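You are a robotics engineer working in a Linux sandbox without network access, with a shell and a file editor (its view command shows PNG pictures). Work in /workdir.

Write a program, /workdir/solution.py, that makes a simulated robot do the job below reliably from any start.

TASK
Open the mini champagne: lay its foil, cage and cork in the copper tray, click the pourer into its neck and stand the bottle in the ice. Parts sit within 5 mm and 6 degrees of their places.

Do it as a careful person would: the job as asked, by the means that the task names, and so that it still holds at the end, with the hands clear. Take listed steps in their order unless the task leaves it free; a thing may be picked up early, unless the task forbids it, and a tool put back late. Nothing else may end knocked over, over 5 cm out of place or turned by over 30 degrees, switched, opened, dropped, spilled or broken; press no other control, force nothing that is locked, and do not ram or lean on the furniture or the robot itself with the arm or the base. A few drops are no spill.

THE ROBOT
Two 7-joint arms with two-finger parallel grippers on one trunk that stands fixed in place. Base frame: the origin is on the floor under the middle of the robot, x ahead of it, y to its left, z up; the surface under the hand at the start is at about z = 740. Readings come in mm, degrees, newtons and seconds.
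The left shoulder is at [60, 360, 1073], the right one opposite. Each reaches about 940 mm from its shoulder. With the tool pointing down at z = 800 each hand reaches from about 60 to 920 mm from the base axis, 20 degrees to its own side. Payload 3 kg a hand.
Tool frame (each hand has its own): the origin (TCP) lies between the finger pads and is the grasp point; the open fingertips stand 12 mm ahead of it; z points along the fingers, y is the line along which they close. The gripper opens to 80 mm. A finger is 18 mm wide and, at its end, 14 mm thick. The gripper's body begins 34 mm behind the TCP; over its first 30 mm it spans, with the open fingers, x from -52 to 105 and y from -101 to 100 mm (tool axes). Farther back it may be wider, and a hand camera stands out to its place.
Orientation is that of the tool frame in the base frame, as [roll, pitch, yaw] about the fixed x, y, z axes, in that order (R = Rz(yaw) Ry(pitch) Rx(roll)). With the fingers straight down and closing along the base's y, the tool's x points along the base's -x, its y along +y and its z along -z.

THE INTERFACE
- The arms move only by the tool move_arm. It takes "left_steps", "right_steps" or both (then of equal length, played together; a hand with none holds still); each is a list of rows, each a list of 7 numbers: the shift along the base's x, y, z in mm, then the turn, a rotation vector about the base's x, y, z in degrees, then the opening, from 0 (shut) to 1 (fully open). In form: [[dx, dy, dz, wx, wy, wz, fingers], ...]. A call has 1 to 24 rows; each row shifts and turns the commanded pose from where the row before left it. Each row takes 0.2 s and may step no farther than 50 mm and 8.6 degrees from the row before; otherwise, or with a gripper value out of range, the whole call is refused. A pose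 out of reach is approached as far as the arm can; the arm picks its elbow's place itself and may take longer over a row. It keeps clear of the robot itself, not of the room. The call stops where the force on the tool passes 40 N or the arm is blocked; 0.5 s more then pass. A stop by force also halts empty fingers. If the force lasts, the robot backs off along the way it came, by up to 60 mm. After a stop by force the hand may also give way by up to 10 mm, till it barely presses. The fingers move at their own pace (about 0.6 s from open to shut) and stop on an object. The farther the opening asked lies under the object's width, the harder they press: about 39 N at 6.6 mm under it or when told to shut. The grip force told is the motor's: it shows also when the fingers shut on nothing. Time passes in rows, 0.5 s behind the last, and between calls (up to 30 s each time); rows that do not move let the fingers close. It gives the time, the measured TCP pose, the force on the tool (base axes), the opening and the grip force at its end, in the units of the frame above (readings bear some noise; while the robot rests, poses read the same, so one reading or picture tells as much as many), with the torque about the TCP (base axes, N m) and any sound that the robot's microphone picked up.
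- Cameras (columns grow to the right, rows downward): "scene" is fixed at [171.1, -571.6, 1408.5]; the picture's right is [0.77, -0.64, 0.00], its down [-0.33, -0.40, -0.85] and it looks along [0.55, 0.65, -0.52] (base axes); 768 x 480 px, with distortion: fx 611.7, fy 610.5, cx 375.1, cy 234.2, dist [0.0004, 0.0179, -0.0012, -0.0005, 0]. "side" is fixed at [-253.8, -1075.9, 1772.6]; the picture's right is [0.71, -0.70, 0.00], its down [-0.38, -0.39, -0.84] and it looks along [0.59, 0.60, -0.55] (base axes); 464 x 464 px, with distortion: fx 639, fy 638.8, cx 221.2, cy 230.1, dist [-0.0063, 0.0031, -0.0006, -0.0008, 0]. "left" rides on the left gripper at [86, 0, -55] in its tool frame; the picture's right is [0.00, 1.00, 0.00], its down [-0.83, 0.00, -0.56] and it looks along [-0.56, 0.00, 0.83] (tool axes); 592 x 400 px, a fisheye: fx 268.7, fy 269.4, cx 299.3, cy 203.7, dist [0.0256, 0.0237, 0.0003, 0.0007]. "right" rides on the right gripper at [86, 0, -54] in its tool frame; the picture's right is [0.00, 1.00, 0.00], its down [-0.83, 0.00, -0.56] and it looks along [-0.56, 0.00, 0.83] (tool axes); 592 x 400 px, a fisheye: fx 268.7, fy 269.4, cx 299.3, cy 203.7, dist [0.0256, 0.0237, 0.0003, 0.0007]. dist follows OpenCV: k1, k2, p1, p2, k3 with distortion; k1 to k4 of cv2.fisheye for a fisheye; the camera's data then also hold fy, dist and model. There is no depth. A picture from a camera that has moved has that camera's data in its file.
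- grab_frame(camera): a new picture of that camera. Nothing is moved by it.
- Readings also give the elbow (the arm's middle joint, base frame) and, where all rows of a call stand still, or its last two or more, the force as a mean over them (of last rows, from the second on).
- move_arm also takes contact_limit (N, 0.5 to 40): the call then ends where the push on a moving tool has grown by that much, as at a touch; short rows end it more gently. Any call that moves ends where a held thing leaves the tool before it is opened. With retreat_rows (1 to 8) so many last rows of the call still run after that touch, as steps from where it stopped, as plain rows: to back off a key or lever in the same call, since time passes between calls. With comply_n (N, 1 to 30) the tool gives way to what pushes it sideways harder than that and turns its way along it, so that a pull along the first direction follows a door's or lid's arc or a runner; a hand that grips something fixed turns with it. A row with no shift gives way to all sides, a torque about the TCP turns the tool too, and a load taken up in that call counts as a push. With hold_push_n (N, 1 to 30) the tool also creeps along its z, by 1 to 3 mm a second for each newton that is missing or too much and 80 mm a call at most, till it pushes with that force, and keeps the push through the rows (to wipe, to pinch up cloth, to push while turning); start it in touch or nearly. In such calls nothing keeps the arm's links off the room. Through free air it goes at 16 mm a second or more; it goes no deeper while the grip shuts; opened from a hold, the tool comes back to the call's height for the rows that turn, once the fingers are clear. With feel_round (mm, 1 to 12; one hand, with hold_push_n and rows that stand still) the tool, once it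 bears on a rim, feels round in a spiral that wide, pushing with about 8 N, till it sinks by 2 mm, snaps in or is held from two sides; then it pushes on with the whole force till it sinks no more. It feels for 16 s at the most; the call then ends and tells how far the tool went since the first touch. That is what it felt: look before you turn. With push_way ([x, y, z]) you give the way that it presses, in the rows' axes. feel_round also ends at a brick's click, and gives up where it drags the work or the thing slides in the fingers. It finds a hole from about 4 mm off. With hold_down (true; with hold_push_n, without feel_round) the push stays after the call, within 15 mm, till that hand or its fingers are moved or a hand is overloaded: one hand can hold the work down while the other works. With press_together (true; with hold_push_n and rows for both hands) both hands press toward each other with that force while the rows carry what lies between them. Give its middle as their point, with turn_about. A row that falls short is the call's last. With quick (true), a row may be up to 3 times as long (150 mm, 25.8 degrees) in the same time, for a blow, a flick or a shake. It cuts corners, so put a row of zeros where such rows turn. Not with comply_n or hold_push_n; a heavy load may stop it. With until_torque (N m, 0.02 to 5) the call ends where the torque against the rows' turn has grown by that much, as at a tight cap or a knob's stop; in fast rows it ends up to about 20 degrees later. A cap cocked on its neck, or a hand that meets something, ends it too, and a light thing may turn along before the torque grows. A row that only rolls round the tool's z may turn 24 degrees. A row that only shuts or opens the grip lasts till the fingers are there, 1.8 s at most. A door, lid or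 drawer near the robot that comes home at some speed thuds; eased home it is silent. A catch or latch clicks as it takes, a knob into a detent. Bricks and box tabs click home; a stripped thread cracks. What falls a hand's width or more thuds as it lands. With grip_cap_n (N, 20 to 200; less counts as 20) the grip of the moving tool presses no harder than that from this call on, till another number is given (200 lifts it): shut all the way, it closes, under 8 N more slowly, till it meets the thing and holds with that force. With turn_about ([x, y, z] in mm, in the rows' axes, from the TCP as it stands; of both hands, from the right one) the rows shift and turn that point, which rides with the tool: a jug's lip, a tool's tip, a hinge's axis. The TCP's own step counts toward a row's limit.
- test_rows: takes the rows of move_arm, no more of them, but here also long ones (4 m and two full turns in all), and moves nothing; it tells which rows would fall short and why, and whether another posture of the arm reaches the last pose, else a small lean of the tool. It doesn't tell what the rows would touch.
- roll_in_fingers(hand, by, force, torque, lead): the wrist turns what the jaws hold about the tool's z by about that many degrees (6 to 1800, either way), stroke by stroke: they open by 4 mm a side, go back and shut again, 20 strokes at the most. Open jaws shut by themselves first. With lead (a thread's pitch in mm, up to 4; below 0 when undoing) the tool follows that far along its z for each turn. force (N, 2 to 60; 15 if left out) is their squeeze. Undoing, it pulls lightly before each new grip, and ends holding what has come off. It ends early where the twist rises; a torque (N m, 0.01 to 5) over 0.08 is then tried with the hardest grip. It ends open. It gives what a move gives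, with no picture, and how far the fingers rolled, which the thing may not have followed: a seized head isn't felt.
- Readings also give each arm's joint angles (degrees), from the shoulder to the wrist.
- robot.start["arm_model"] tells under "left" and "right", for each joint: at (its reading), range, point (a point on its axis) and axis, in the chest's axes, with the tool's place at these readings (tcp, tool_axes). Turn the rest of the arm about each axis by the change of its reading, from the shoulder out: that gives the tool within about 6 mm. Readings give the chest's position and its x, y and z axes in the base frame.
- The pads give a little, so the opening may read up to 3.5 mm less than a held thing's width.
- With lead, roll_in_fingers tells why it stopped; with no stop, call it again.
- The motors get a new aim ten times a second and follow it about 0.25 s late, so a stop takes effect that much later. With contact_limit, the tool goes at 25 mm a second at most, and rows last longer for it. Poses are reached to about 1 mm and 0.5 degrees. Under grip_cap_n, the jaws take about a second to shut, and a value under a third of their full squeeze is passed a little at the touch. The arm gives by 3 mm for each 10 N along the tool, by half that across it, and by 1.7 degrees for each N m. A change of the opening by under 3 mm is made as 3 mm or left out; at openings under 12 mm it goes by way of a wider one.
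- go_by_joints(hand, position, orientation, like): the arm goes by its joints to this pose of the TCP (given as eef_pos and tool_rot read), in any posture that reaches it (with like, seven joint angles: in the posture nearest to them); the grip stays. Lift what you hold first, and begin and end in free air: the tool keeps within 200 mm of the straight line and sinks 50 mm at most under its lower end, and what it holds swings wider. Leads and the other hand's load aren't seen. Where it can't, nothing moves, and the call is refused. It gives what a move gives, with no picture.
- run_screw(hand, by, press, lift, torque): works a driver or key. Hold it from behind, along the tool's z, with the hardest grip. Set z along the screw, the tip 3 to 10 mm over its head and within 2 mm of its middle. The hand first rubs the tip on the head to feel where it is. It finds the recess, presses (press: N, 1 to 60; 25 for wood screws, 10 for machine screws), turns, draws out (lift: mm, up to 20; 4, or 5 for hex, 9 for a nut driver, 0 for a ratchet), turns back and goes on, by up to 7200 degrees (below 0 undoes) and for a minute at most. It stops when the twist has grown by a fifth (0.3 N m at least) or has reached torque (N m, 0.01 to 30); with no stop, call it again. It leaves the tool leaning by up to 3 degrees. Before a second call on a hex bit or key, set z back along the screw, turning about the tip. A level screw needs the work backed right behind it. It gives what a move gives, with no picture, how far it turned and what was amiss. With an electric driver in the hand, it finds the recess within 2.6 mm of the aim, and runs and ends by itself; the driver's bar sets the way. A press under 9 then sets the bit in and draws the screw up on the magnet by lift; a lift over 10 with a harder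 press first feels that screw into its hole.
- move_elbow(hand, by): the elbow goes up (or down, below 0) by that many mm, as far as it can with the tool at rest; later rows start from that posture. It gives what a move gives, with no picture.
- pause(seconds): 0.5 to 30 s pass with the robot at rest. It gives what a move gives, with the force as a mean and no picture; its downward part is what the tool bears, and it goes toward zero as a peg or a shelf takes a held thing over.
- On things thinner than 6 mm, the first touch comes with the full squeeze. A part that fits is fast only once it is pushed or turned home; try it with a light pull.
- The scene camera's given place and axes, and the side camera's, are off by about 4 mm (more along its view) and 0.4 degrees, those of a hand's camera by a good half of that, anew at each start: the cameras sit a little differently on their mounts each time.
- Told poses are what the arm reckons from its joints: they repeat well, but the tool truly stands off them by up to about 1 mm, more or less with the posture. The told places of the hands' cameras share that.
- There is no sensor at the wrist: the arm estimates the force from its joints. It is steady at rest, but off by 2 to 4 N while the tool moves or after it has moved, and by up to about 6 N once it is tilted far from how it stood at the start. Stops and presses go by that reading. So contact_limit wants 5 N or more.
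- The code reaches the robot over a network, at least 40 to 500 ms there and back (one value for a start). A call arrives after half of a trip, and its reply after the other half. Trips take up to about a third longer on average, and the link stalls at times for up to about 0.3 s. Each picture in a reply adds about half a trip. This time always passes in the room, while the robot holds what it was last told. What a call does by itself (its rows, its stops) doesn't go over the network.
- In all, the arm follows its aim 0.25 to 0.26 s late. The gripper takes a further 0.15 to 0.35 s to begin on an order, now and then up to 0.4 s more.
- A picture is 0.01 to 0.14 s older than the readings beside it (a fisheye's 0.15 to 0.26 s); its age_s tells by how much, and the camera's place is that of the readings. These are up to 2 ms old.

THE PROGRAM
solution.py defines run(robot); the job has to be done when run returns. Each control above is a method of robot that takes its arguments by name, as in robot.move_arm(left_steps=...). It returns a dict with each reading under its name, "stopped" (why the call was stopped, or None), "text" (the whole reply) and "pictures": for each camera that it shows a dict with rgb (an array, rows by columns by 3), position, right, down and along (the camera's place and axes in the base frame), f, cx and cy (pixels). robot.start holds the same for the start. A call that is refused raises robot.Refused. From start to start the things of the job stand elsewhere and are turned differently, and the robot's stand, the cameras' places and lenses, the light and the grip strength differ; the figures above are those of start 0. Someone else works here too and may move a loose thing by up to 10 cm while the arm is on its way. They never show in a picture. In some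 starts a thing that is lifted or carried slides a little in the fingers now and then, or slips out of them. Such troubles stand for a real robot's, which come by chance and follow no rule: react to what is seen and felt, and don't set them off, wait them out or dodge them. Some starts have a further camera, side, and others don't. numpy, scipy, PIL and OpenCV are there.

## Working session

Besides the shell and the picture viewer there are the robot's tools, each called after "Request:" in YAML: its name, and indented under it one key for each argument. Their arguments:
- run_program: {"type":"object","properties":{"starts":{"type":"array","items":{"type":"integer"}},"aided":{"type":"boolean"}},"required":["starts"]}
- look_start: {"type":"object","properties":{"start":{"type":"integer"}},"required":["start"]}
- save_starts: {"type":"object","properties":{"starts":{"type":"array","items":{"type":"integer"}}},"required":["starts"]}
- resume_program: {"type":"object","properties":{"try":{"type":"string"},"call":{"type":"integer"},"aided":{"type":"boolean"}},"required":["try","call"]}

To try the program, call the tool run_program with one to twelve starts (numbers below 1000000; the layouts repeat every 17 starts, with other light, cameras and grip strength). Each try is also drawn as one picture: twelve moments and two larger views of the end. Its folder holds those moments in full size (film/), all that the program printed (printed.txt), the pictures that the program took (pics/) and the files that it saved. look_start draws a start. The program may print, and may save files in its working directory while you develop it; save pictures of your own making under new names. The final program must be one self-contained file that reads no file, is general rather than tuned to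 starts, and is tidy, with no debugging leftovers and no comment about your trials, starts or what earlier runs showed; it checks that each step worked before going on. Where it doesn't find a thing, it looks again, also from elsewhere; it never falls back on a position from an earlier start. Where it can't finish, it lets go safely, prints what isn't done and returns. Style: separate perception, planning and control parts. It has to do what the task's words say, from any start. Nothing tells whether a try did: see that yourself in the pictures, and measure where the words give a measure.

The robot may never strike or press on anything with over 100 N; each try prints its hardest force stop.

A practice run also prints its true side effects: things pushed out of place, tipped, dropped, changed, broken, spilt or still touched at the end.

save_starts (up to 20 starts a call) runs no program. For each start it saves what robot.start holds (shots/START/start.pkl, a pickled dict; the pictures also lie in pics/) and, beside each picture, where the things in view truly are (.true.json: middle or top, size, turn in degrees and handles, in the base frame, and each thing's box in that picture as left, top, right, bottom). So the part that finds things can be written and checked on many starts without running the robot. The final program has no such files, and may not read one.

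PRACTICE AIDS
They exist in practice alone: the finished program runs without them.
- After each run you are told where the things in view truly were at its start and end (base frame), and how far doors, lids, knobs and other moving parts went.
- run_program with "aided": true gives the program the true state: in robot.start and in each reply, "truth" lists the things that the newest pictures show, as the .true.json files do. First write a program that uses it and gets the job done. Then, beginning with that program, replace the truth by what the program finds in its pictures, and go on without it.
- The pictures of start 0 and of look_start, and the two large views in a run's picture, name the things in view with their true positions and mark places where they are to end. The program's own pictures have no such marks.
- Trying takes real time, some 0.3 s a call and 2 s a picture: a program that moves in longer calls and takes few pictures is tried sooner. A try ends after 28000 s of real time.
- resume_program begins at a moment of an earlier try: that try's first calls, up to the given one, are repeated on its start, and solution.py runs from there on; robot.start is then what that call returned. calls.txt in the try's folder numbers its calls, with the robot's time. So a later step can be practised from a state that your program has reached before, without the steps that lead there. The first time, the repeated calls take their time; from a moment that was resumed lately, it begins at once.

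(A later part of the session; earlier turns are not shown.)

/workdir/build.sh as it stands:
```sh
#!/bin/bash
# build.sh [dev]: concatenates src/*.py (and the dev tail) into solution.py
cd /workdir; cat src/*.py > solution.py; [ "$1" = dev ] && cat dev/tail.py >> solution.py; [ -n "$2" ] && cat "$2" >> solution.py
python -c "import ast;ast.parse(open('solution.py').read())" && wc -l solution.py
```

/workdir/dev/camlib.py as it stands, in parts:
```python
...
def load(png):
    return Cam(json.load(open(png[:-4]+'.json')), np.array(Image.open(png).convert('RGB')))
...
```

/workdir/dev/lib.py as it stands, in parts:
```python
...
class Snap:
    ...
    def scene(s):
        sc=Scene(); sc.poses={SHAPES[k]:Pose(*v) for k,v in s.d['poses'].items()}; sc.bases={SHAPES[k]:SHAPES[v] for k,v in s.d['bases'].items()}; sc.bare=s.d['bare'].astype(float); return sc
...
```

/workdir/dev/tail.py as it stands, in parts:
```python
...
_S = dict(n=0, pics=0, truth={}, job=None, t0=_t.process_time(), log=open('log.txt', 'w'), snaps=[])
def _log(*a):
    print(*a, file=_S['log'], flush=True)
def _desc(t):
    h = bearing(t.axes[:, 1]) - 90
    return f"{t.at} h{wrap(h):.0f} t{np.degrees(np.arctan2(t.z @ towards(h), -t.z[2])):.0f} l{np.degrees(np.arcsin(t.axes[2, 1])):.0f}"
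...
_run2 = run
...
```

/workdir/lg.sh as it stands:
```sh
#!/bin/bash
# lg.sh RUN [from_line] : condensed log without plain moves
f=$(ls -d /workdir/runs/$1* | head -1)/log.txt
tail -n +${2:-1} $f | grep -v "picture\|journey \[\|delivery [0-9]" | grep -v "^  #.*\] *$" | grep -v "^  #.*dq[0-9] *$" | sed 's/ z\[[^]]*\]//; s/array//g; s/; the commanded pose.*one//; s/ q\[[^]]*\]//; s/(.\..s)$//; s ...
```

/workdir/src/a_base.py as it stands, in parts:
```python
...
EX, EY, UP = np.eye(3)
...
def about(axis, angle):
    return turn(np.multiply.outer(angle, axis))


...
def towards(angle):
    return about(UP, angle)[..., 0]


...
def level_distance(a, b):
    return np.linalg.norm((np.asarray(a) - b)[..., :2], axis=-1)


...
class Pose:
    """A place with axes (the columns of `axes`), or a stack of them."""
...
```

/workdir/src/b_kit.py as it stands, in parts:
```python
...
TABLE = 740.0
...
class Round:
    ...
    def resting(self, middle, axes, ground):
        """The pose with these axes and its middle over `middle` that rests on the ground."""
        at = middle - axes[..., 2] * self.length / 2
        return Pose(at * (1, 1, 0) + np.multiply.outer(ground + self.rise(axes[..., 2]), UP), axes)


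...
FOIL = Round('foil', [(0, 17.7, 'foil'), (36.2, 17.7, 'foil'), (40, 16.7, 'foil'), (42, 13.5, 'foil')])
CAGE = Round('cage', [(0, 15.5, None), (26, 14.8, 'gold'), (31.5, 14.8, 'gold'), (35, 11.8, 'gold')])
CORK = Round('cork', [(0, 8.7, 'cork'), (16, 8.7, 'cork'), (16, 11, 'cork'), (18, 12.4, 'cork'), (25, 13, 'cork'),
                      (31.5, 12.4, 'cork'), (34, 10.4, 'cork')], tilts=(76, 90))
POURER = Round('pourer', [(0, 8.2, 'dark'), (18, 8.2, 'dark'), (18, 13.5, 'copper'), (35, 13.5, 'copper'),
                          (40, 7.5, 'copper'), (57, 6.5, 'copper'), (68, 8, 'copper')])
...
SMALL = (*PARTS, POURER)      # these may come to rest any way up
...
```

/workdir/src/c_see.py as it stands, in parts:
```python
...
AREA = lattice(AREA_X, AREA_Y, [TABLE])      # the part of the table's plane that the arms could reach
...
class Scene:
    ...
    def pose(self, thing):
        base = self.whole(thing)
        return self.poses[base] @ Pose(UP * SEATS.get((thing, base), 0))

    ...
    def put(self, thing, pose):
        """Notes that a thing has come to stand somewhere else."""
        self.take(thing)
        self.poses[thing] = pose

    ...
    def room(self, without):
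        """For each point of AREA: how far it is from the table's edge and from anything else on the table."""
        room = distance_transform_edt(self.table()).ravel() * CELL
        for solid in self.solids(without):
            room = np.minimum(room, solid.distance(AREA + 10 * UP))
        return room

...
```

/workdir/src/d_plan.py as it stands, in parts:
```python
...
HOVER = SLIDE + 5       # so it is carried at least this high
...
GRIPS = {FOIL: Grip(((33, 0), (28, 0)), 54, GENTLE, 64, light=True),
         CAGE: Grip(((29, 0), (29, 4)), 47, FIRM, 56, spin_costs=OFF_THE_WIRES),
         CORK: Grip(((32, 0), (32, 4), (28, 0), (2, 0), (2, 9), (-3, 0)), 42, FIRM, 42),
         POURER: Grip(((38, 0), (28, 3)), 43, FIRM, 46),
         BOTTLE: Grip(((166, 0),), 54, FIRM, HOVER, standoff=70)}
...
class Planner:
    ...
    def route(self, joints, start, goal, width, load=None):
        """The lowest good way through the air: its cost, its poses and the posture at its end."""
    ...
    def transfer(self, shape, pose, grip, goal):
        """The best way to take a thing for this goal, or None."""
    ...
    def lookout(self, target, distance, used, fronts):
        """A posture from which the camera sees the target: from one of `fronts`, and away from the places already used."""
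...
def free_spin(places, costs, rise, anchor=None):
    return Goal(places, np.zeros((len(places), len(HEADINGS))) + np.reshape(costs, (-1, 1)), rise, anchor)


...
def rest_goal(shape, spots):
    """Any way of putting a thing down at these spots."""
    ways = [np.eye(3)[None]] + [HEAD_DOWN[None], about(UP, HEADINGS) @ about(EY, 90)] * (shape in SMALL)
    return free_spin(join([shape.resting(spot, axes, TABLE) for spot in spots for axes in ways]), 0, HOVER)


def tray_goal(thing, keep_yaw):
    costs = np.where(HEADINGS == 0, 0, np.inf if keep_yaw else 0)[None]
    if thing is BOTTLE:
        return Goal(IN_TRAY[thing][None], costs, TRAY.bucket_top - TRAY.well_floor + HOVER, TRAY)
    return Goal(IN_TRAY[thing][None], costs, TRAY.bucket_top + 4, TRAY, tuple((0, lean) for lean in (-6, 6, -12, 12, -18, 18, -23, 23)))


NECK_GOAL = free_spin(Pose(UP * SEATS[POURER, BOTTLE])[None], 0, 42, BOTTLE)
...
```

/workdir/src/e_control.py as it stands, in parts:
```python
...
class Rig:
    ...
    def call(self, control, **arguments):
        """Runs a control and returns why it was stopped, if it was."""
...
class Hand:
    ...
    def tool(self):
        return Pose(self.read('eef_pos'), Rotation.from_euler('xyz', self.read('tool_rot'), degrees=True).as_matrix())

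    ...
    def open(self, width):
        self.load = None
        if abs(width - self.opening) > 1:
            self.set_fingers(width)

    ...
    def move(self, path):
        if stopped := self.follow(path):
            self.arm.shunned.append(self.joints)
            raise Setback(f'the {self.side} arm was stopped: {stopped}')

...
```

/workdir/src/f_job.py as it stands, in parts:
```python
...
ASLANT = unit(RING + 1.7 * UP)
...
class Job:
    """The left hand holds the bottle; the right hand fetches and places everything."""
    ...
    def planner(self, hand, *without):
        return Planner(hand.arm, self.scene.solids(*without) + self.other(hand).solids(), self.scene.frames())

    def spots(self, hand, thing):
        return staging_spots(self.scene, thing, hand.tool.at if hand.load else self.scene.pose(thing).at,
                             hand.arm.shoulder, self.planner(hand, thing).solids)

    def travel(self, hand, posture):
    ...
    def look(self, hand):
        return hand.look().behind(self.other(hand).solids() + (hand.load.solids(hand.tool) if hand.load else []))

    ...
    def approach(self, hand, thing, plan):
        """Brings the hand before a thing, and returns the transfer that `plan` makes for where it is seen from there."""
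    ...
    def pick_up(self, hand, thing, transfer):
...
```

Request:
run_program:
  starts: [137,138,139,142,144,146]
  aided: true

```text
start 137: the program ran to its end; ended at 375 s after 212 calls; force stops 0; side effects: none; picture: runs/057_start137/film.png
truly, at the start (base frame, mm): chiller tray middle [824.0, -166.0, 788.0], turned -68.0 degrees; mini champagne bottle middle [768.0, 147.0, 835.0], turned 167.0 degrees; gold foil middle [768.0, 147.0, 932.0], turned 167.0 degrees; copper pourer middle [635.0, -90.0, 777.0], turned -90.0 degrees
truly, at the end (base frame, mm): chiller tray middle [824.0, -166.0, 788.0], turned -68.0 degrees; mini champagne bottle middle [631.0, 81.0, 835.0], turned 155.0 degrees; gold foil middle [880.0, -255.0, 768.0], turned -94.0 degrees; wire cage middle [698.0, -401.0, 757.0], turned -86.0 degrees; small cork middle [631.0, 81.0, 931.0], turned 155.0 degrees; copper pourer middle [635.0, -90.0, 777.0], turned -90.0 degrees; flute foot middle [890.0, -605.0, 756.0], turned -90.0 degrees; flute foot middle [847.0, -683.0, 756.0], turned -90.0 degrees
['pourer', 'foil']
Trying again, since it was dropped.
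Trying again, since the cage met something on its way down.
Trying again, since the cage met something on its way down.
Trying again, since the cage met something on its way down.
Trying again, since the cage met something on its way down.
Trying again, since the cage met something on its way down.
Trying again, since the cage met something on its way down.
Trying again, since the cage met something on its way down.
Trying again, since the cage met something on its way down.
Trying again, since the cage met something on its way down.
Trying again, since the cage met something on its way down.
Stopped, since the cage does not get to its place. Not done: lay the cage in the tray; lay the cork in the tray; click the pourer into the neck; put right what has been moved in the tray; stand the bottle in the ice; see that the pourer still holds; see that the parts are in place; move the hands clear.
calls 211 pictures 41 cpu 58s time 374s
rss 359
SCORE foil 65.6/z768/t115 cage 242.0/z757/t0 cork 369.9/z931/t0 bottle 261.0/z835/t0 yaws -18 -137 pourer z777

start 138: the program ran to its end; ended at 478 s after 210 calls; force stops 0; side effects: none; picture: runs/057_start138/film.png
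truly, at the start (base frame, mm): chiller tray middle [766.0, -83.0, 788.0], turned -51.0 degrees; mini champagne bottle middle [604.0, 144.0, 835.0], turned 37.0 degrees; gold foil middle [604.0, 144.0, 932.0], turned 37.0 degrees; copper pourer middle [585.0, -40.0, 777.0], turned -90.0 degrees
truly, at the end (base frame, mm): chiller tray middle [766.0, -83.0, 788.0], turned -51.0 degrees; mini champagne bottle middle [574.0, 118.0, 835.0], turned 24.0 degrees; gold foil middle [816.0, -89.0, 765.0], turned 26.0 degrees; wire cage middle [783.0, -165.0, 761.0], turned -107.0 degrees; small cork middle [690.0, -326.0, 757.0], turned -25.0 degrees; copper pourer middle [585.0, -40.0, 777.0], turned -90.0 degrees; flute foot middle [840.0, -555.0, 756.0], turned -90.0 degrees; flute foot middle [797.0, -633.0, 756.0], turned -90.0 degrees; flute foot middle [888.0, -630.0, 756.0], turned -90.0 degrees
['cage', 'cork']
Trying again, since the right arm was stopped: stopped in row 14 (right hand): the held thing left the tool; the commanded pose is now the measured one.
Trying again, since it was dropped.
Trying again, since it was dropped.
Trying again, since the cork met something on its way down.
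Trying again, since the cork met something on its way down.
Trying again, since the cork met something on its way down.
Trying again, since the cork met something on its way down.
Trying again, since the cork met something on its way down.
Trying again, since the cork met something on its way down.
Trying again, since the cork met something on its way down.
Trying again, since the cork met something on its way down.
Stopped, since the cork does not get to its place. Not done: lay the cork in the tray; click the pourer into the neck; put right what has been moved in the tray; stand the bottle in the ice; see that the pourer still holds; see that the parts are in place; move the hands clear.
calls 209 pictures 32 cpu 88s time 477s
rss 369
SCORE foil 3.9/z765/t0 cage 66.6/z761/t180 cork 192.6/z757/t180 bottle 223.2/z835/t0 yaws -56 75 pourer z777

start 139: the program ran to its end; ended at 1145 s after 514 calls; force stops 0; side effects: none; picture: runs/057_start139/film.png
truly, at the start (base frame, mm): chiller tray middle [751.0, -59.0, 788.0], turned -176.0 degrees; mini champagne bottle middle [621.0, 134.0, 835.0], turned -165.0 degrees; gold foil middle [621.0, 134.0, 932.0], turned -165.0 degrees; copper pourer middle [585.0, -40.0, 777.0], turned -90.0 degrees
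truly, at the end (base frame, mm): chiller tray middle [751.0, -59.0, 788.0], turned -176.0 degrees; mini champagne bottle middle [806.0, -55.0, 851.0], turned -173.0 degrees; gold foil middle [717.0, -98.0, 765.0], turned 168.0 degrees; wire cage middle [661.0, -91.0, 761.0], turned -177.0 degrees; small cork middle [617.0, -28.0, 770.0], turned -56.0 degrees; copper pourer middle [806.0, -55.0, 962.0], turned -95.0 degrees
['foil', 'cork']
Trying again, since it was dropped.
Trying again, since it was dropped.
Trying again, since the cork is not where it was seen before.
Trying again, since the cork is not where it was seen before.
Trying again, since the cork is not where it was seen before.
Trying again, since the cork is not where it was seen before.
Trying again, since the cork is not where it was seen before.
Trying again, since the cork is not between the fingers.
Trying again, since the cork is not between the fingers.
Trying again, since the cork is not between the fingers.
Trying again, since the cork is not between the fingers.
Stopped, since these are not in their places: cork. Not done: see that the parts are in place; move the hands clear.
calls 513 pictures 109 cpu 372s time 1145s
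rss 497
SCORE foil 3.7/z765/t0 cage 3.1/z761/t0 cork 66.7/z770/t74 bottle 0.2/z851/t0 yaws -1 3 pourer z962

start 142: the program ran to its end; ended at 545 s after 281 calls; force stops 0; side effects: none; picture: runs/057_start142/film.png
truly, at the start (base frame, mm): chiller tray middle [784.0, -140.0, 788.0], turned -111.0 degrees; mini champagne bottle middle [729.0, 165.0, 835.0], turned -103.0 degrees; gold foil middle [729.0, 165.0, 932.0], turned -103.0 degrees; copper pourer middle [635.0, -90.0, 777.0], turned -90.0 degrees
truly, at the end (base frame, mm): chiller tray middle [784.0, -140.0, 788.0], turned -111.0 degrees; mini champagne bottle middle [630.0, 70.0, 835.0], turned -119.0 degrees; gold foil middle [801.0, -188.0, 765.0], turned -162.0 degrees; wire cage middle [773.0, -238.0, 761.0], turned -111.0 degrees; small cork middle [187.0, -104.0, 57.0], turned -143.0 degrees; copper pourer middle [630.0, 70.0, 946.0], turned -83.0 degrees
['foil', 'cork']
Trying again, since it was dropped.
Trying again, since it was dropped.
Trying again, since the cork is not between the fingers.
Stopped, since the cork is nowhere to be seen. Not done: put right what has been moved in the tray; stand the bottle in the ice; see that the pourer still holds; see that the parts are in place; move the hands clear.
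calls 280 pictures 48 cpu 101s time 544s
rss 511
SCORE foil 2.3/z765/t0 cage 0.5/z761/t0 cork 547.5/z57/t77 bottle 235.3/z835/t0 yaws 0 -8 pourer z946

start 144: the program ran to its end; ended at 510 s after 246 calls; force stops 0; side effects: none; picture: runs/057_start144/film.png
truly, at the start (base frame, mm): chiller tray middle [777.0, -132.0, 788.0], turned -87.0 degrees; mini champagne bottle middle [620.0, 41.0, 835.0], turned 2.0 degrees; gold foil middle [620.0, 41.0, 932.0], turned 2.0 degrees; copper pourer middle [585.0, -40.0, 777.0], turned -90.0 degrees
truly, at the end (base frame, mm): chiller tray middle [777.0, -132.0, 788.0], turned -87.0 degrees; mini champagne bottle middle [580.0, 122.0, 835.0], turned 8.0 degrees; gold foil middle [813.0, -167.0, 765.0], turned -66.0 degrees; wire cage middle [806.0, -226.0, 761.0], turned -88.0 degrees; small cork middle [746.0, -197.0, 761.0], turned 138.0 degrees; copper pourer middle [694.0, 67.0, 754.0], turned -22.0 degrees
['pourer', 'foil']
Trying again, since it was dropped.
Trying again, since it was dropped.
Stopped, since there is no way to take the pourer. Not done: click the pourer into the neck; put right what has been moved in the tray; stand the bottle in the ice; see that the pourer still holds; see that the parts are in place; move the hands clear.
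calls 245 pictures 38 cpu 92s time 510s
rss 514
SCORE foil 3.3/z765/t0 cage 1.0/z761/t0 cork 1.8/z761/t180 bottle 278.1/z835/t0 yaws -1 95 pourer z754

start 146: the program ran to its end; ended at 514 s after 255 calls; force stops 0; side effects: none; picture: runs/057_start146/film.png
truly, at the start (base frame, mm): chiller tray middle [733.0, -139.0, 788.0], turned -72.0 degrees; mini champagne bottle middle [714.0, 91.0, 835.0], turned 119.0 degrees; gold foil middle [714.0, 91.0, 932.0], turned 119.0 degrees; copper pourer middle [585.0, -40.0, 777.0], turned -90.0 degrees
truly, at the end (base frame, mm): chiller tray middle [733.0, -139.0, 788.0], turned -72.0 degrees; mini champagne bottle middle [717.0, -85.0, 851.0], turned -70.0 degrees; gold foil middle [780.0, -167.0, 765.0], turned -21.0 degrees; wire cage middle [786.0, -223.0, 761.0], turned -74.0 degrees; small cork middle [719.0, -213.0, 761.0], turned -132.0 degrees; copper pourer middle [717.0, -85.0, 962.0], turned 98.0 degrees
['foil', 'cork']
Trying again, since it was dropped.
Trying again, since it was dropped.
The job is done.
calls 254 pictures 37 cpu 76s time 513s
rss 374
SCORE foil 1.6/z765/t0 cage 1.4/z761/t0 cork 1.6/z761/t180 bottle 2.0/z851/t0 yaws -2 2 pourer z962
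```

```bash
cd /workdir; ./lg.sh 057_start137 | sed -n '/approach foil/,$p' | head -34 | cut -c1-150; echo; ./lg.sh 057_start138 | sed -n '/approach foil/,$p' | head -64 | cut -c1-150
```

```text
 approach foil cost 1.4 pick [630.1 79.9 943.5] h-40 t-15 l0 anchor tray 
 #45 93s r 2 [630.2 79.7 957.8] h-40 t-15 l0 F[-0.2 2.4 2.7] w34.1/17 heard: pop
 #55 110s r 1 [ 842.1 -166.2 949.6] h-74 t-15 l11 F[ 1.7 0.6 -0.2] w43.0/0 heard: thud
 FORCED DROP foil [ 842. -166. 949.8] h-74 t-15 l11
 carry raised Setback('it was dropped') 
 confirm foil False 
 find foil False 
 find foil False 
 find foil False 
 find foil False 
 find foil False 
 find foil True [ 894.3 -272.6 761.7] y-161.0 ERR [ 7.4 2.2 -7.3] yaw -70.0 tilt 90.0/116 
 confirm foil True [ 889.6 -271.6 761.7] y23.0 ERR [ 1.3 2.7 -7.3] yaw 114.0 tilt 90.0/116 
 approach raised NoWay('there is no way to take the foil') (11.1s)
 label_is_clear False 
 confirm bottle True [628.4 80.1 740. ] y151.1 ERR [-2.6 0.2 0. ] yaw -3.9 tilt 0.1/0 
 label_is_clear False 
 confirm bottle True [631.1 80. 739.8] y157.1 ERR [ 0.2 0.1 -0.2] yaw 2.1 tilt 0.1/0 
 label_is_clear False 
 confirm bottle True [631.2 79.9 739.8] y158.1 ERR [ 0.3 0.1 -0.2] yaw 3.1 tilt 0.1/0 
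 confirm bottle True [631. 80.2 739.7] y158.1 ERR [-0.1 0.3 -0.3] yaw 3.1 tilt 0.1/0 
 approach cage cost 1.8 pick [630.9 80.4 943.7] h-22 t-7 l-0 anchor tray 
 #114 242s r 13 [630.9 79.9 998.2] h-22 t-7 l-0 F[-0.2 -1.1 1. ] w29.9/36 heard: pop
 confirm tray True [ 824.6 -165.2 740. ] y-68.0 ERR [ 0.6 0.8 -48. ] yaw 0.0 tilt 0.0/0 
 twist -2.0 err 1.3
 carry [ 877.5 -246.3 775.6] h114 t-8 l-12 
 #122 256s r 16 {'contact_limit': 7.0} [ 878.5 -245.7 817. ] h114 t-8 l-12 F[-1.3 -0.3 1.2] w29.9/36 stopped in row 14 (right hand): touch; the comman
 lower 41.4 
 confirm tray True [ 825.2 -165.6 740. ] y-68.3 ERR [ 1.2 0.4 -48. ] yaw -0.3 tilt 0.0/0 
 twist -1.0 err 0.8
 carry [ 877.7 -247.2 775.6] h115 t-8 l-12 
 #130 266s r 16 {'contact_limit': 7.0} [ 877.2 -247. 817.4] h115 t-8 l-12 F[-0.8 0.4 0.8] w29.9/37 stopped in row 14 (right hand): touch; the commande
 lower 41.8 
 confirm tray True [ 825.5 -165.7 740. ] y-68.6 ERR [ 1.5 0.3 -48. ] yaw -0.6 tilt 0.0/0 

 approach foil cost 1.2 pick [580.5 128.4 943.5] h-30 t-23 l0 anchor tray 
 #41 102s r 2 [580.4 127.5 951.5] h-30 t-23 l0 F[-0.3 2.9 0.3] w34.2/19 heard: pop
 #47 117s r 14 [814.6 -92.1 884.9] h-71 t-22 l6 F[1. 0.5 0.1] w34.8/2 stopped in row 14 (right hand): the held thing left the tool
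 carry raised Setback('the right arm was stopped: stopped in row 14 (right hand): the held thing left the tool') 
 confirm tray True [767.2 -82.8 740. ] y-50.9 ERR [ 1.2 0.2 -48. ] yaw 0.1 tilt 0.0/0 
 carry [811. -98.8 780.9] h-51 t-24 l18 
 lower -1.5 
 confirm foil True [816.9 -89.8 744. ] y18.7 ERR [ 0.9 -0.8 0. ] yaw -7.3 tilt 0.0/0 
 misplacement foil 3.8 views 1 
 find foil False 
 find foil True [817.8 -90.1 744. ] y18.7 ERR [ 1.8 -1.1 0. ] yaw -7.3 tilt 0.0/0 
 misplacement foil 3.6 views 2 
 label_is_clear False 
 confirm bottle True [580.1 126.5 739.6] y42.2 ERR [-0.1 -3.4 -0.4] yaw 1.2 tilt 0.1/0 
 label_is_clear True 
 label_is_clear True 
 confirm bottle True [581.5 128.9 739.6] y42.2 ERR [ 1.5 0.1 -0.4] yaw 1.2 tilt 0.1/0 
 approach cage cost 1.1 pick [581.6 129.3 943.6] h-128 t-15 l0 anchor tray 
 #83 195s r 13 [581.9 129.7 999.8] h-128 t-15 l0 F[1.7 1.1 0.1] w28.5/32 heard: pop
 #85 200s r 1 [ 808.1 -101.5 999.6] h152 t-15 l-0 F[-1.1 1.8 0. ] w36.5/0 heard: thud
 !! cage MOVED by [ 1. 6. -3.] now [ 781. -164. 761.] yaw -106.0 tilt 180
 FORCED DROP cage [ 808.1 -101.5 999.5] h152 t-15 l-0
 carry raised Setback('it was dropped') 
 confirm cage True [820.7 -92.6 744. ] y-37.7 ERR [39.7 71.4 0.5] yaw 68.3 tilt 0.0/180 
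 confirm cage True [811.7 -93.1 744. ] y-37.7 ERR [30.7 70.9 0.5] yaw 68.3 tilt 0.0/180 
 approach raised NoWay('there is no way to take the cage') 
 confirm bottle True [579. 128.6 739.2] y42.2 ERR [-0.7 -1.5 -0.8] yaw 1.2 tilt 0.2/0 
 approach cork cost 3.9 pick [576.2 126.3 945.2] h32 t45 l0 anchor None (21.8s)
 #105 266s r 12 [576.4 126.2 988.1] h32 t45 l-0 F[0.8 1.3 1.1] w23.9/32 heard: pop
 #107 273s r 1 [ 597.1 -168.3 900.3] h116 t-32 l0 F[-2.2 1.3 1.1] w31.9/0 heard: thud
 FORCED DROP cork [ 597.1 -168.3 900.3] h116 t-32 l0
 carry raised Setback('it was dropped') 
 confirm cork False 
 find cork False 
 find cork True [ 610.2 -195.5 753. ] y-153.2 ERR [ 0.9 -0.7 1. ] yaw 51.8 tilt 90.0/76 
 confirm cork True [ 610.4 -195.2 753. ] y26.2 ERR [ 0.9 -0.4 1. ] yaw -128.8 tilt 90.0/76 
 confirm cork True [ 610.3 -195.6 748.4] y-59.2 ERR [ 0.3 -0.5 0.6] yaw 145.8 tilt 76.0/76 
 confirm cork True [ 610.5 -196.1 748.4] y-59.0 ERR [ 0.5 -1. 0.6] yaw 146.0 tilt 76.0/76 
 approach cork cost 3.6 pick [ 610.2 -196. 757.7] h116 t-44 l-1 anchor None 
 !! cork MOVED by [ 2. -1. 0.] now [ 619. -211. 752.] yaw 136.0 tilt 81
 !! cork MOVED by [-1. 0. 41.] now [ 618. -211. 793.] yaw 136.0 tilt 81
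 carry [ 595.2 -221.6 777. ] h-161 t37 l-0 
 #138 349s r 20 {'contact_limit': 5} [ 594.8 -221.5 777.2] h-161 t37 l-0 F[-1.5 0.8 0.7] w14.4/32 stopped in row 20 (right hand): touch; the commanded
 lower 0.2 
 confirm cork True [ 596.9 -219.9 774. ] y-160.9 ERR [ 0.9 -0.9 0. ] yaw -170.9 tilt 180.0/180 
 confirm cork True [ 596.6 -220. 774. ] y-160.9 ERR [ 0.6 -1. 0. ] yaw -170.9 tilt 180.0/180 
 approach cork cost 0.4 pick [ 596.6 -220. 772. ] h89 t15 l-0 anchor tray 
 !! cork MOVED by [ 0. 0. 42.] now [ 596. -219. 799.] yaw 10.0 tilt 179
 confirm tray True [767.4 -83.9 740. ] y-50.9 ERR [ 1.4 -0.9 -48. ] yaw 0.1 tilt 0.0/0 
 carry [ 781.2 -156.5 776. ] h69 t15 l0 
 #156 383s r 16 {'contact_limit': 7.0} [ 782.4 -156.8 811.7] h69 t15 l-0 F[-0.2 2.2 0.5] w14.8/33 stopped in row 16 (right hand): touch; the commanded
 lower 35.7 
 confirm tray True [767.4 -84.2 740. ] y-50.9 ERR [ 1.4 -1.2 -48. ] yaw 0.1 tilt 0.0/0 
 carry [ 781.2 -156.7 776. ] h69 t15 l0 
 #162 393s r 16 {'contact_limit': 7.0} [ 780.7 -155.9 811.5] h69 t15 l-0 F[-1.3 1.7 2.2] w14.8/33 stopped in row 16 (right hand): touch; the commanded
 lower 35.5 
 confirm tray True [767. -84.8 740. ] y-50.9 ERR [ 1. -1.8 -48. ] yaw 0.1 tilt 0.0/0 
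 carry [ 780.8 -157.3 776. ] h69 t15 l0 
 #168 403s r 16 {'contact_limit': 7.0} [ 781.8 -156.3 811.3] h69 t15 l0 F[0.2 1.7 2.4] w14.8/32 stopped in row 16 (right hand): touch; the commanded p
 lower 35.3 
 confirm tray True [766.9 -84.9 740. ] y-50.9 ERR [ 0.9 -1.9 -48. ] yaw 0.1 tilt 0.0/0 
 carry [ 780.8 -157.4 776. ] h69 t15 l0 
 #174 413s r 16 {'contact_limit': 7.0} [ 781.5 -157.2 811.1] h69 t15 l-0 F[0.8 2. 0.5] w14.8/32 stopped in row 15 (right hand): touch; the commanded p
 lower 35.1 
```

```bash
cd /workdir; ./lg.sh 057_start139 | sed -n '/FORCED DROP cork/,$p' | head -24 | cut -c1-150; echo; ./lg.sh 057_start142 | sed -n '/FORCED DROP cork/,$p' | head -22 | cut -c1-150; echo; ./lg.sh 057_start144 | sed -n '/FORCED DROP pourer/,$p' | head -14 | cut -c1-150; for s in 139 142 144 146; do echo; ./lg.sh 057_start$s | sed -n '/FORCED DROP foil/,/label_is/p' | grep -v "False\|MOVED" | cut -c1-120; done
```

```text
 FORCED DROP cork [ 592. -112.7 924.7] h63 t-9 l0
 carry raised Setback('it was dropped') 
 confirm cork False 
 find cork False 
 find cork True [623.7 -29.8 778. ] y-0.0 ERR [ 6.7 5.2 -9. ] yaw 56.0 tilt 180.0/75 
 confirm cork True [623.7 -29.6 778. ] y-0.0 ERR [ 6.7 5.4 -9. ] yaw 56.0 tilt 180.0/75 
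 confirm cork True [619.4 -30.9 774. ] y0.0 ERR [ 2.4 4.1 -13. ] yaw 56.0 tilt 180.0/75 
 confirm cork True [622.2 -29.1 778. ] y0.0 ERR [ 5.2 5.9 -9. ] yaw 56.0 tilt 180.0/75 
 confirm cork True [619.3 -30.9 774. ] y0.0 ERR [ 2.3 4.1 -13. ] yaw 56.0 tilt 180.0/75 
 confirm cork True [622.2 -29.2 778. ] y0.0 ERR [ 5.2 5.8 -9. ] yaw 56.0 tilt 180.0/75 
 approach raised Setback('the cork is not where it was seen before') 
 confirm cork True [619.4 -30.8 774. ] y0.0 ERR [ 2.4 4.2 -13. ] yaw 56.0 tilt 180.0/75 
 confirm cork True [622.1 -29.2 778. ] y0.0 ERR [ 5.1 5.8 -9. ] yaw 56.0 tilt 180.0/75 
 confirm cork True [619.3 -30.9 774. ] y0.0 ERR [ 2.3 4.1 -13. ] yaw 56.0 tilt 180.0/75 
 confirm cork True [622. -29.3 778. ] y0.0 ERR [ 5. 5.7 -9. ] yaw 56.0 tilt 180.0/75 
 approach raised Setback('the cork is not where it was seen before') 
 confirm cork True [619.2 -31. 774. ] y0.0 ERR [ 2.2 4. -13. ] yaw 56.0 tilt 180.0/75 
 confirm cork True [622. -29.3 778. ] y0.0 ERR [ 5. 5.7 -9. ] yaw 56.0 tilt 180.0/75 
 confirm cork True [619.2 -30.9 774. ] y0.0 ERR [ 2.2 4.1 -13. ] yaw 56.0 tilt 180.0/75 
 confirm cork True [622. -29.3 778. ] y0.0 ERR [ 5. 5.7 -9. ] yaw 56.0 tilt 180.0/75 
 approach raised Setback('the cork is not where it was seen before') 
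 confirm cork True [619.2 -30.9 774. ] y0.0 ERR [ 2.2 4.1 -13. ] yaw 56.0 tilt 180.0/75 
 confirm cork True [622. -29.2 778. ] y0.0 ERR [ 5. 5.8 -9. ] yaw 56.0 tilt 180.0/75 
 confirm cork True [619.3 -30.9 774. ] y0.0 ERR [ 2.3 4.1 -13. ] yaw 56.0 tilt 180.0/75 

 FORCED DROP cork [ 642.1 -313.7 897.4] h100 t-34 l0
 carry raised Setback('it was dropped') 
 confirm cork True [ 653.1 -367.1 748.4] y-9.9 ERR [ 2.4 -7. -4.4] yaw 36.1 tilt 76.0/0 
 #147 290s r J [ 615.6 -388.5 1020.2] h-150 t-35 l-0 F[0.6 2.4 2.5] w42.0/0 dq15 
 confirm cork True [ 641.2 -363.2 753. ] y-12.2 ERR [-2.2 -2.6 -4. ] yaw 33.8 tilt 90.0/0 
 confirm cork True [ 643.4 -362.5 753. ] y-9.0 ERR [-1. -1.7 -4. ] yaw 37.0 tilt 90.0/0 
 approach cork cost 1.6 pick [ 643.7 -360.6 762. ] h-99 t-53 l-0 anchor tray 
 !! cork MOVED by [-161. 54. -709.] now [ 486. -290. 48.] yaw 146.0 tilt 145
 !! cork MOVED by [-299. 186. 9.] now [ 187. -104. 57.] yaw -143.0 tilt 77
 #157 306s r 1 [ 644.3 -360.3 761.7] h-99 t-53 l-0 F[0.6 0.5 2.1] w42.0/0 heard: thud, thud
 confirm cork False 
 find cork False 
 find cork False 
 find cork False 
 find cork False 
 find cork False 
 find cork False 
 find cork False 
 find cork False 
 find cork False 
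 find cork False 
 confirm stand True [634.6 -90.1 740. ] y-0.0 ERR [ -0.4 -0.1 -37. ] yaw 90.0 tilt 0.0/0 

 FORCED DROP pourer [582.7 56.1 990.9] h96 t8 l-0
 carry raised Setback('it was dropped') 
 confirm pourer False 
 find pourer False 
 find pourer False 
 find pourer False 
 find pourer False 
 find pourer False 
 find pourer False 
 find pourer False 
 find pourer False 
 find pourer False 
 find pourer False 
 confirm stand False 

 FORCED DROP foil [714.5 -99.3 974.1] h64 t30 l0
 carry raised Setback('it was dropped') 
 confirm foil True [715.3 -99.1 744. ] y174.3 ERR [ 0.3 -2.1 0. ] yaw 7.3 tilt 0.0/0 
 confirm foil True [715.7 -98. 744. ] y174.3 ERR [ 0.7 -1. 0. ] yaw 7.3 tilt 0.0/0 
 confirm foil True [717. -97.1 744. ] y174.3 ERR [ 2. -0.1 0. ] yaw 7.3 tilt 0.0/0 
 approach foil cost 0.4 pick [717. -97.1 777. ] h-126 t-45 l-0 anchor tray 
 confirm tray True [752.4 -59.4 740. ] y-175.4 ERR [ 1.4 -0.4 -48. ] yaw 0.6 tilt 0.0/0 
 carry [715.3 -97.6 777. ] h-125 t-45 l0 
 #72 153s r 20 {'contact_limit': 5} [717.2 -97.8 777.6] h-126 t-45 l0 F[-0.5 1.8 1.8] w35.1/4 stopped in row 20 (right h
 lower 0.6 
 confirm foil True [718.9 -98.4 744. ] y174.4 ERR [ 1.9 -0.4 0. ] yaw 6.4 tilt 0.0/0 
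 misplacement foil 3.5 views 1 
 find foil True [718.6 -98.4 744. ] y174.4 ERR [ 1.6 -0.4 0. ] yaw 6.4 tilt 0.0/0 
 misplacement foil 3.1 views 2 

 FORCED DROP foil [ 799.4 -190.9 1007.9] h-61 t-15 l0
 carry raised Setback('it was dropped') 
 confirm foil True [ 798.4 -191.1 744. ] y-150.9 ERR [-1.6 0.9 0. ] yaw 2.1 tilt 0.0/0 
 confirm foil True [ 798.4 -191.6 744. ] y-150.9 ERR [-1.6 0.4 0. ] yaw 2.1 tilt 0.0/0 
 confirm foil True [ 798.8 -191.5 744. ] y-150.9 ERR [-1.2 0.5 0. ] yaw 2.1 tilt 0.0/0 
 approach foil cost 0.8 pick [ 798.8 -191.5 777. ] h-61 t-15 l0 anchor tray 
 confirm tray True [ 782.4 -139.7 740. ] y-111.1 ERR [ -1.6 0.3 -48. ] yaw -0.1 tilt 0.0/0 
 carry [ 800.6 -189.6 777. ] h-61 t-15 l0 
 lower 0.4 
 confirm foil True [ 799.9 -187.4 744. ] y-151.0 ERR [-1.1 0.6 0. ] yaw 11.0 tilt 0.0/0 
 misplacement foil 2.3 views 1 

 FORCED DROP foil [642.8 42.2 990.9] h-60 t-16 l0
 carry raised Setback('it was dropped') 
 confirm foil True [642.1 42. 740. ] y-10.1 ERR [-0.9 1. 0. ] yaw -6.1 tilt 0.0/0 
 confirm foil True [643.1 42.6 740. ] y-10.1 ERR [0.1 1.6 0. ] yaw -6.1 tilt 0.0/0 
 confirm foil True [643.3 41.8 740. ] y-10.1 ERR [0.3 0.8 0. ] yaw -6.1 tilt 0.0/0 
 approach foil cost 0.6 pick [643.3 41.8 773. ] h-10 t-15 l0 anchor tray 
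 confirm tray True [ 776.5 -131.2 740. ] y-86.9 ERR [ -0.5 0.8 -48. ] yaw 0.1 tilt 0.0/0 
 carry [ 813.6 -169.2 777. ] h-77 t-15 l0 
 lower -0.3 
 confirm foil True [ 813.1 -165.9 744. ] y-76.8 ERR [0.1 1.1 0. ] yaw -10.8 tilt 0.0/0 
 misplacement foil 2.9 views 1 

 FORCED DROP foil [ 665.4 3.4 1006.8] h-53 t-15 l-0
 carry raised Setback('it was dropped') 
 confirm foil True [666.4 1.5 740. ] y106.9 ERR [ 1.4 -2.5 0. ] yaw 0.9 tilt 0.0/0 
 confirm foil True [665.5 2.2 740. ] y106.9 ERR [ 0.5 -1.8 0. ] yaw 0.9 tilt 0.0/0 
 confirm foil True [664.6 2.2 740. ] y106.9 ERR [-0.4 -1.8 0. ] yaw 0.9 tilt 0.0/0 
 approach foil cost 1.1 pick [664.6 2.2 773. ] h87 t-15 l-0 anchor tray 
 confirm tray True [ 733.5 -140.6 740. ] y-72.3 ERR [ 0.5 -1.6 -48. ] yaw -0.3 tilt 0.0/0 
 carry [ 779. -168.1 777. ] h-32 t-15 l-0 
 lower -0.3 
 confirm foil True [ 780. -168.2 744. ] y-12.1 ERR [ 0. -1.2 0. ] yaw 8.9 tilt 0.0/0 
 misplacement foil 1.6 views 1 
```

```bash
cd /workdir/dev; cat > y43.py <<'EOF'

# practice only: drops each small thing over the table and takes pictures of it
_rng = np.random.default_rng()
def _collect(self, thing):
    hand = self.right
    goal = rest_goal(thing, self.spots(hand, thing)[:1]) if thing is not POURER else NECK_GOAL
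    if thing in (FOIL, CAGE): goal = tray_goal(thing, False)
    if thing is CORK: goal = free_spin(CORK.resting(self.spots(hand, thing)[0], np.eye(3)[None], TABLE), 0, HOVER)
    t = self.approach(hand, thing, lambda: self.planner(hand, thing).transfer(thing, self.scene.pose(thing), GRIPS[thing], goal))
    self.pick_up(hand, thing, t)
    for _ in range(60):
        spot = np.array([_rng.uniform(600, 760), _rng.uniform(-380, -20), _rng.uniform(860, 980)])
        if self.scene.room(thing)[level_distance(AREA, spot).argmin()] < 15 and _rng.random() < 0.8: continue
        end = Pose(spot, about(towards(_rng.uniform(0, 360)), _rng.uniform(15, 55)) @ hand.tool.axes)
        cost, path, _ = self.planner(hand).route(hand.joints, hand.tool, end, hand.load.grip.opening, hand.load)
        if cost < 2: break
    hand.move(path); hand.open(GRIPS[thing].opening); _log('    FORCED DROP', thing.name, _desc(hand.tool))
    self.rig.call('pause', seconds=2)
    focus = hand.tool.at * (1, 1, 0) + (TABLE + 30) * UP
    used = []
    def shoot(target, fronts):
        with suppress(NoWay, Setback):
            self.travel(hand, self.planner(hand).lookout(target, 230, used, fronts)); used.append(self.look(hand).eye)
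    shoot(focus, ASLANT); shoot(focus, ASLANT)
    tr = next((s['truth'][thing.name] for s in _S['snaps'][:-3:-1] if thing.name in s['truth']), None)
    if tr is None or tr['centre'][2] < 700: _log('    LOST', thing.name); return
    c = np.array(tr['centre'], float); used.clear()
    shoot(c, UP[None]); shoot(c, ASLANT); shoot(c, ASLANT)
    _log('    SAMPLE', thing.name, _S['pics'], tr['centre'], tr.get('tilt'), tr['yaw']); print('SAMPLE', thing.name, _S['pics'], tr['centre'], tr.get('tilt'))
    self.scene.put(thing, thing.resting(c, np.eye(3), TABLE))
_steps = Job.steps
def _new(self):
    return _steps(self)[:3] + [(t.name, lambda t=t: _collect(self, t)) for t in SMALL]
Job.steps = _new
def run(robot): _run2(robot)
EOF
cd ..; ./build.sh dev dev/y43.py
```

```text
2450 solution.py
```

Request:
run_program:
  starts: [138,139,142,144,146,147,136,137]
  aided: true

```text
start 138: the program ran to its end; ended at 394 s after 169 calls; force stops 0; side effects: mini is still touched; picture: runs/058_start138/film.png
truly, at the start (base frame, mm): chiller tray middle [766.0, -83.0, 788.0], turned -51.0 degrees; mini champagne bottle middle [604.0, 144.0, 835.0], turned 37.0 degrees; gold foil middle [604.0, 144.0, 932.0], turned 37.0 degrees; copper pourer middle [585.0, -40.0, 777.0], turned -90.0 degrees
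truly, at the end (base frame, mm): chiller tray middle [766.0, -83.0, 788.0], turned -51.0 degrees; mini champagne bottle middle [581.0, 133.0, 836.0], turned 45.0 degrees; gold foil middle [662.0, -293.0, 761.0], turned 43.0 degrees; wire cage middle [726.0, -116.0, 765.0], turned -156.0 degrees; small cork middle [795.0, -398.0, 757.0], turned 77.0 degrees; copper pourer middle [533.0, -150.0, 754.0], turned -79.0 degrees
SAMPLE foil 13 [662.0, -293.0, 761.0] 0
SAMPLE cage 19 [726.0, -116.0, 765.0] 130
SAMPLE cork 25 [795.0, -398.0, 757.0] 180
SAMPLE pourer 31 [533.0, -150.0, 754.0] 90
The job is done.
calls 169 pictures 31 cpu 49s time 394s

start 139: the program ran to its end; ended at 346 s after 166 calls; force stops 0; side effects: mini cage on the floor; mini is still touched; picture: runs/058_start139/film.png
truly, at the start (base frame, mm): chiller tray middle [751.0, -59.0, 788.0], turned -176.0 degrees; mini champagne bottle middle [621.0, 134.0, 835.0], turned -165.0 degrees; gold foil middle [621.0, 134.0, 932.0], turned -165.0 degrees; copper pourer middle [585.0, -40.0, 777.0], turned -90.0 degrees
truly, at the end (base frame, mm): chiller tray middle [751.0, -59.0, 788.0], turned -176.0 degrees; mini champagne bottle middle [580.0, 120.0, 835.0], turned -160.0 degrees; gold foil middle [671.0, -34.0, 762.0], turned -145.0 degrees; small cork middle [606.0, -131.0, 752.0], turned 127.0 degrees; copper pourer middle [762.0, -306.0, 754.0], turned 39.0 degrees; flute foot middle [840.0, -555.0, 756.0], turned -90.0 degrees; flute foot middle [797.0, -633.0, 756.0], turned -90.0 degrees; bottle leaflet middle [1028.0, -11.0, 873.0], turned -85.0 degrees; flute foot middle [888.0, -630.0, 756.0], turned -90.0 degrees
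SAMPLE foil 12 [671.0, -34.0, 762.0] 90
SAMPLE cork 21 [606.0, -131.0, 752.0] 76
SAMPLE pourer 27 [762.0, -306.0, 754.0] 90
The job is done.
calls 166 pictures 27 cpu 55s time 346s

start 142: the program ran to its end; ended at 337 s after 161 calls; force stops 0; side effects: mini cage on the floor; mini is still touched; picture: runs/058_start142/film.png
truly, at the start (base frame, mm): chiller tray middle [784.0, -140.0, 788.0], turned -111.0 degrees; mini champagne bottle middle [729.0, 165.0, 835.0], turned -103.0 degrees; gold foil middle [729.0, 165.0, 932.0], turned -103.0 degrees; copper pourer middle [635.0, -90.0, 777.0], turned -90.0 degrees
truly, at the end (base frame, mm): chiller tray middle [784.0, -140.0, 788.0], turned -111.0 degrees; mini champagne bottle middle [630.0, 70.0, 835.0], turned -115.0 degrees; gold foil middle [695.0, -22.0, 758.0], turned -146.0 degrees; wire cage middle [236.0, -515.0, 17.0], turned 94.0 degrees; small cork middle [641.0, -241.0, 752.0], turned -138.0 degrees; copper pourer middle [712.0, -84.0, 762.0], turned 82.0 degrees; bottle leaflet middle [1072.0, -130.0, 873.0], turned -76.0 degrees
SAMPLE foil 12 [695.0, -22.0, 758.0] 90
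SAMPLE cork 21 [641.0, -241.0, 752.0] 76
SAMPLE pourer 27 [712.0, -84.0, 762.0] 63
The job is done.
calls 161 pictures 27 cpu 49s time 337s

start 144: the program ran to its end; ended at 347 s after 175 calls; force stops 0; side effects: mini is still touched; picture: runs/058_start144/film.png
truly, at the start (base frame, mm): chiller tray middle [777.0, -132.0, 788.0], turned -87.0 degrees; mini champagne bottle middle [620.0, 41.0, 835.0], turned 2.0 degrees; gold foil middle [620.0, 41.0, 932.0], turned 2.0 degrees; copper pourer middle [585.0, -40.0, 777.0], turned -90.0 degrees
truly, at the end (base frame, mm): chiller tray middle [777.0, -132.0, 788.0], turned -87.0 degrees; mini champagne bottle middle [579.0, 123.0, 835.0], turned 7.0 degrees; gold foil middle [652.0, -27.0, 758.0], turned -87.0 degrees; wire cage middle [644.0, 141.0, 757.0], turned 33.0 degrees; small cork middle [592.0, -232.0, 752.0], turned 26.0 degrees; copper pourer middle [624.0, -243.0, 754.0], turned -9.0 degrees; flute foot middle [840.0, -555.0, 756.0], turned -90.0 degrees; bottle leaflet middle [1003.0, -85.0, 873.0], turned -83.0 degrees; flute foot middle [797.0, -633.0, 756.0], turned -90.0 degrees
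SAMPLE foil 12 [652.0, -27.0, 758.0] 90
SAMPLE cage 18 [644.0, 141.0, 757.0] 180
SAMPLE cork 24 [598.0, -247.0, 752.0] 76
SAMPLE pourer 30 [624.0, -243.0, 754.0] 90
The job is done.
calls 175 pictures 30 cpu 43s time 347s

start 146: the program ran to its end; ended at 356 s after 174 calls; force stops 0; side effects: mini is still touched; picture: runs/058_start146/film.png
truly, at the start (base frame, mm): chiller tray middle [733.0, -139.0, 788.0], turned -72.0 degrees; mini champagne bottle middle [714.0, 91.0, 835.0], turned 119.0 degrees; gold foil middle [714.0, 91.0, 932.0], turned 119.0 degrees; copper pourer middle [585.0, -40.0, 777.0], turned -90.0 degrees
truly, at the end (base frame, mm): chiller tray middle [715.0, -227.0, 788.0], turned -73.0 degrees; mini champagne bottle middle [589.0, 121.0, 835.0], turned 124.0 degrees; gold foil middle [629.0, -353.0, 758.0], turned 70.0 degrees; wire cage middle [581.0, -364.0, 757.0], turned 21.0 degrees; small cork middle [803.0, 15.0, 752.0], turned -51.0 degrees; copper pourer middle [628.0, -271.0, 760.0], turned 97.0 degrees; flute foot middle [840.0, -555.0, 756.0], turned -90.0 degrees; flute foot middle [797.0, -633.0, 756.0], turned -90.0 degrees; bottle leaflet middle [1006.0, -46.0, 873.0], turned -96.0 degrees; flute foot middle [888.0, -630.0, 756.0], turned -90.0 degrees
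SAMPLE foil 12 [633.0, -333.0, 758.0] 90
SAMPLE cage 18 [581.0, -364.0, 757.0] 180
SAMPLE cork 24 [803.0, 15.0, 752.0] 76
SAMPLE pourer 30 [628.0, -271.0, 760.0] 67
The job is done.
calls 174 pictures 30 cpu 43s time 355s

start 147: the program ran to its end; ended at 425 s after 192 calls; force stops 0; side effects: none; picture: runs/058_start147/film.png
truly, at the start (base frame, mm): chiller tray middle [766.0, -71.0, 788.0], turned -95.0 degrees; mini champagne bottle middle [669.0, 194.0, 835.0], turned -52.0 degrees; gold foil middle [669.0, 194.0, 932.0], turned -52.0 degrees; copper pourer middle [585.0, -40.0, 777.0], turned -90.0 degrees
truly, at the end (base frame, mm): chiller tray middle [766.0, -71.0, 788.0], turned -95.0 degrees; mini champagne bottle middle [581.0, 128.0, 835.0], turned -48.0 degrees; gold foil middle [744.0, -323.0, 757.0], turned 8.0 degrees; small cork middle [581.0, 128.0, 931.0], turned -48.0 degrees; copper pourer middle [585.0, -40.0, 777.0], turned -90.0 degrees; bottle leaflet middle [1047.0, 24.0, 873.0], turned -98.0 degrees
SAMPLE foil 12 [744.0, -323.0, 757.0] 90
Trying again, since the cage is not where it was seen before.
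Trying again, since the cage is not where it was seen before.
Stopped, since the cage is not where it was seen before. Not done: cage; cork; pourer.
calls 192 pictures 36 cpu 92s time 425s

start 136: the program ran to its end; ended at 325 s after 160 calls; force stops 0; side effects: mini cage on the floor; mini is still touched; picture: runs/058_start136/film.png
truly, at the start (base frame, mm): chiller tray middle [744.0, -154.0, 788.0], turned -72.0 degrees; mini champagne bottle middle [650.0, 150.0, 835.0], turned 150.0 degrees; gold foil middle [650.0, 150.0, 932.0], turned 150.0 degrees; copper pourer middle [585.0, -40.0, 777.0], turned -90.0 degrees
truly, at the end (base frame, mm): chiller tray middle [744.0, -154.0, 788.0], turned -72.0 degrees; mini champagne bottle middle [587.0, 124.0, 835.0], turned 149.0 degrees; gold foil middle [736.0, -366.0, 761.0], turned 158.0 degrees; small cork middle [624.0, -179.0, 757.0], turned 149.0 degrees; copper pourer middle [631.0, -336.0, 754.0], turned -170.0 degrees; flute foot middle [797.0, -633.0, 756.0], turned -90.0 degrees; bottle leaflet middle [1001.0, -85.0, 873.0], turned -90.0 degrees
SAMPLE foil 12 [736.0, -366.0, 761.0] 0
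SAMPLE cork 21 [624.0, -179.0, 757.0] 0
SAMPLE pourer 27 [631.0, -336.0, 754.0] 90
The job is done.
calls 160 pictures 27 cpu 44s time 324s

start 137: the program ran to its end; ended at 349 s after 183 calls; force stops 0; side effects: mini is still touched; picture: runs/058_start137/film.png
truly, at the start (base frame, mm): chiller tray middle [824.0, -166.0, 788.0], turned -68.0 degrees; mini champagne bottle middle [768.0, 147.0, 835.0], turned 167.0 degrees; gold foil middle [768.0, 147.0, 932.0], turned 167.0 degrees; copper pourer middle [635.0, -90.0, 777.0], turned -90.0 degrees
truly, at the end (base frame, mm): chiller tray middle [824.0, -166.0, 788.0], turned -68.0 degrees; mini champagne bottle middle [628.0, 75.0, 835.0], turned 155.0 degrees; gold foil middle [723.0, -209.0, 758.0], turned 161.0 degrees; small cork middle [598.0, -168.0, 752.0], turned -165.0 degrees; copper pourer middle [810.0, -384.0, 754.0], turned -141.0 degrees; flute foot middle [890.0, -605.0, 756.0], turned -90.0 degrees; flute foot middle [847.0, -683.0, 756.0], turned -90.0 degrees; flute foot middle [938.0, -680.0, 756.0], turned -90.0 degrees
SAMPLE foil 14 [723.0, -209.0, 758.0] 90
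SAMPLE cage 20 [753.0, 140.0, 757.0] 180
SAMPLE cork 26 [598.0, -168.0, 752.0] 76
SAMPLE pourer 32 [810.0, -384.0, 754.0] 90
The job is done.
calls 183 pictures 32 cpu 42s time 349s
```

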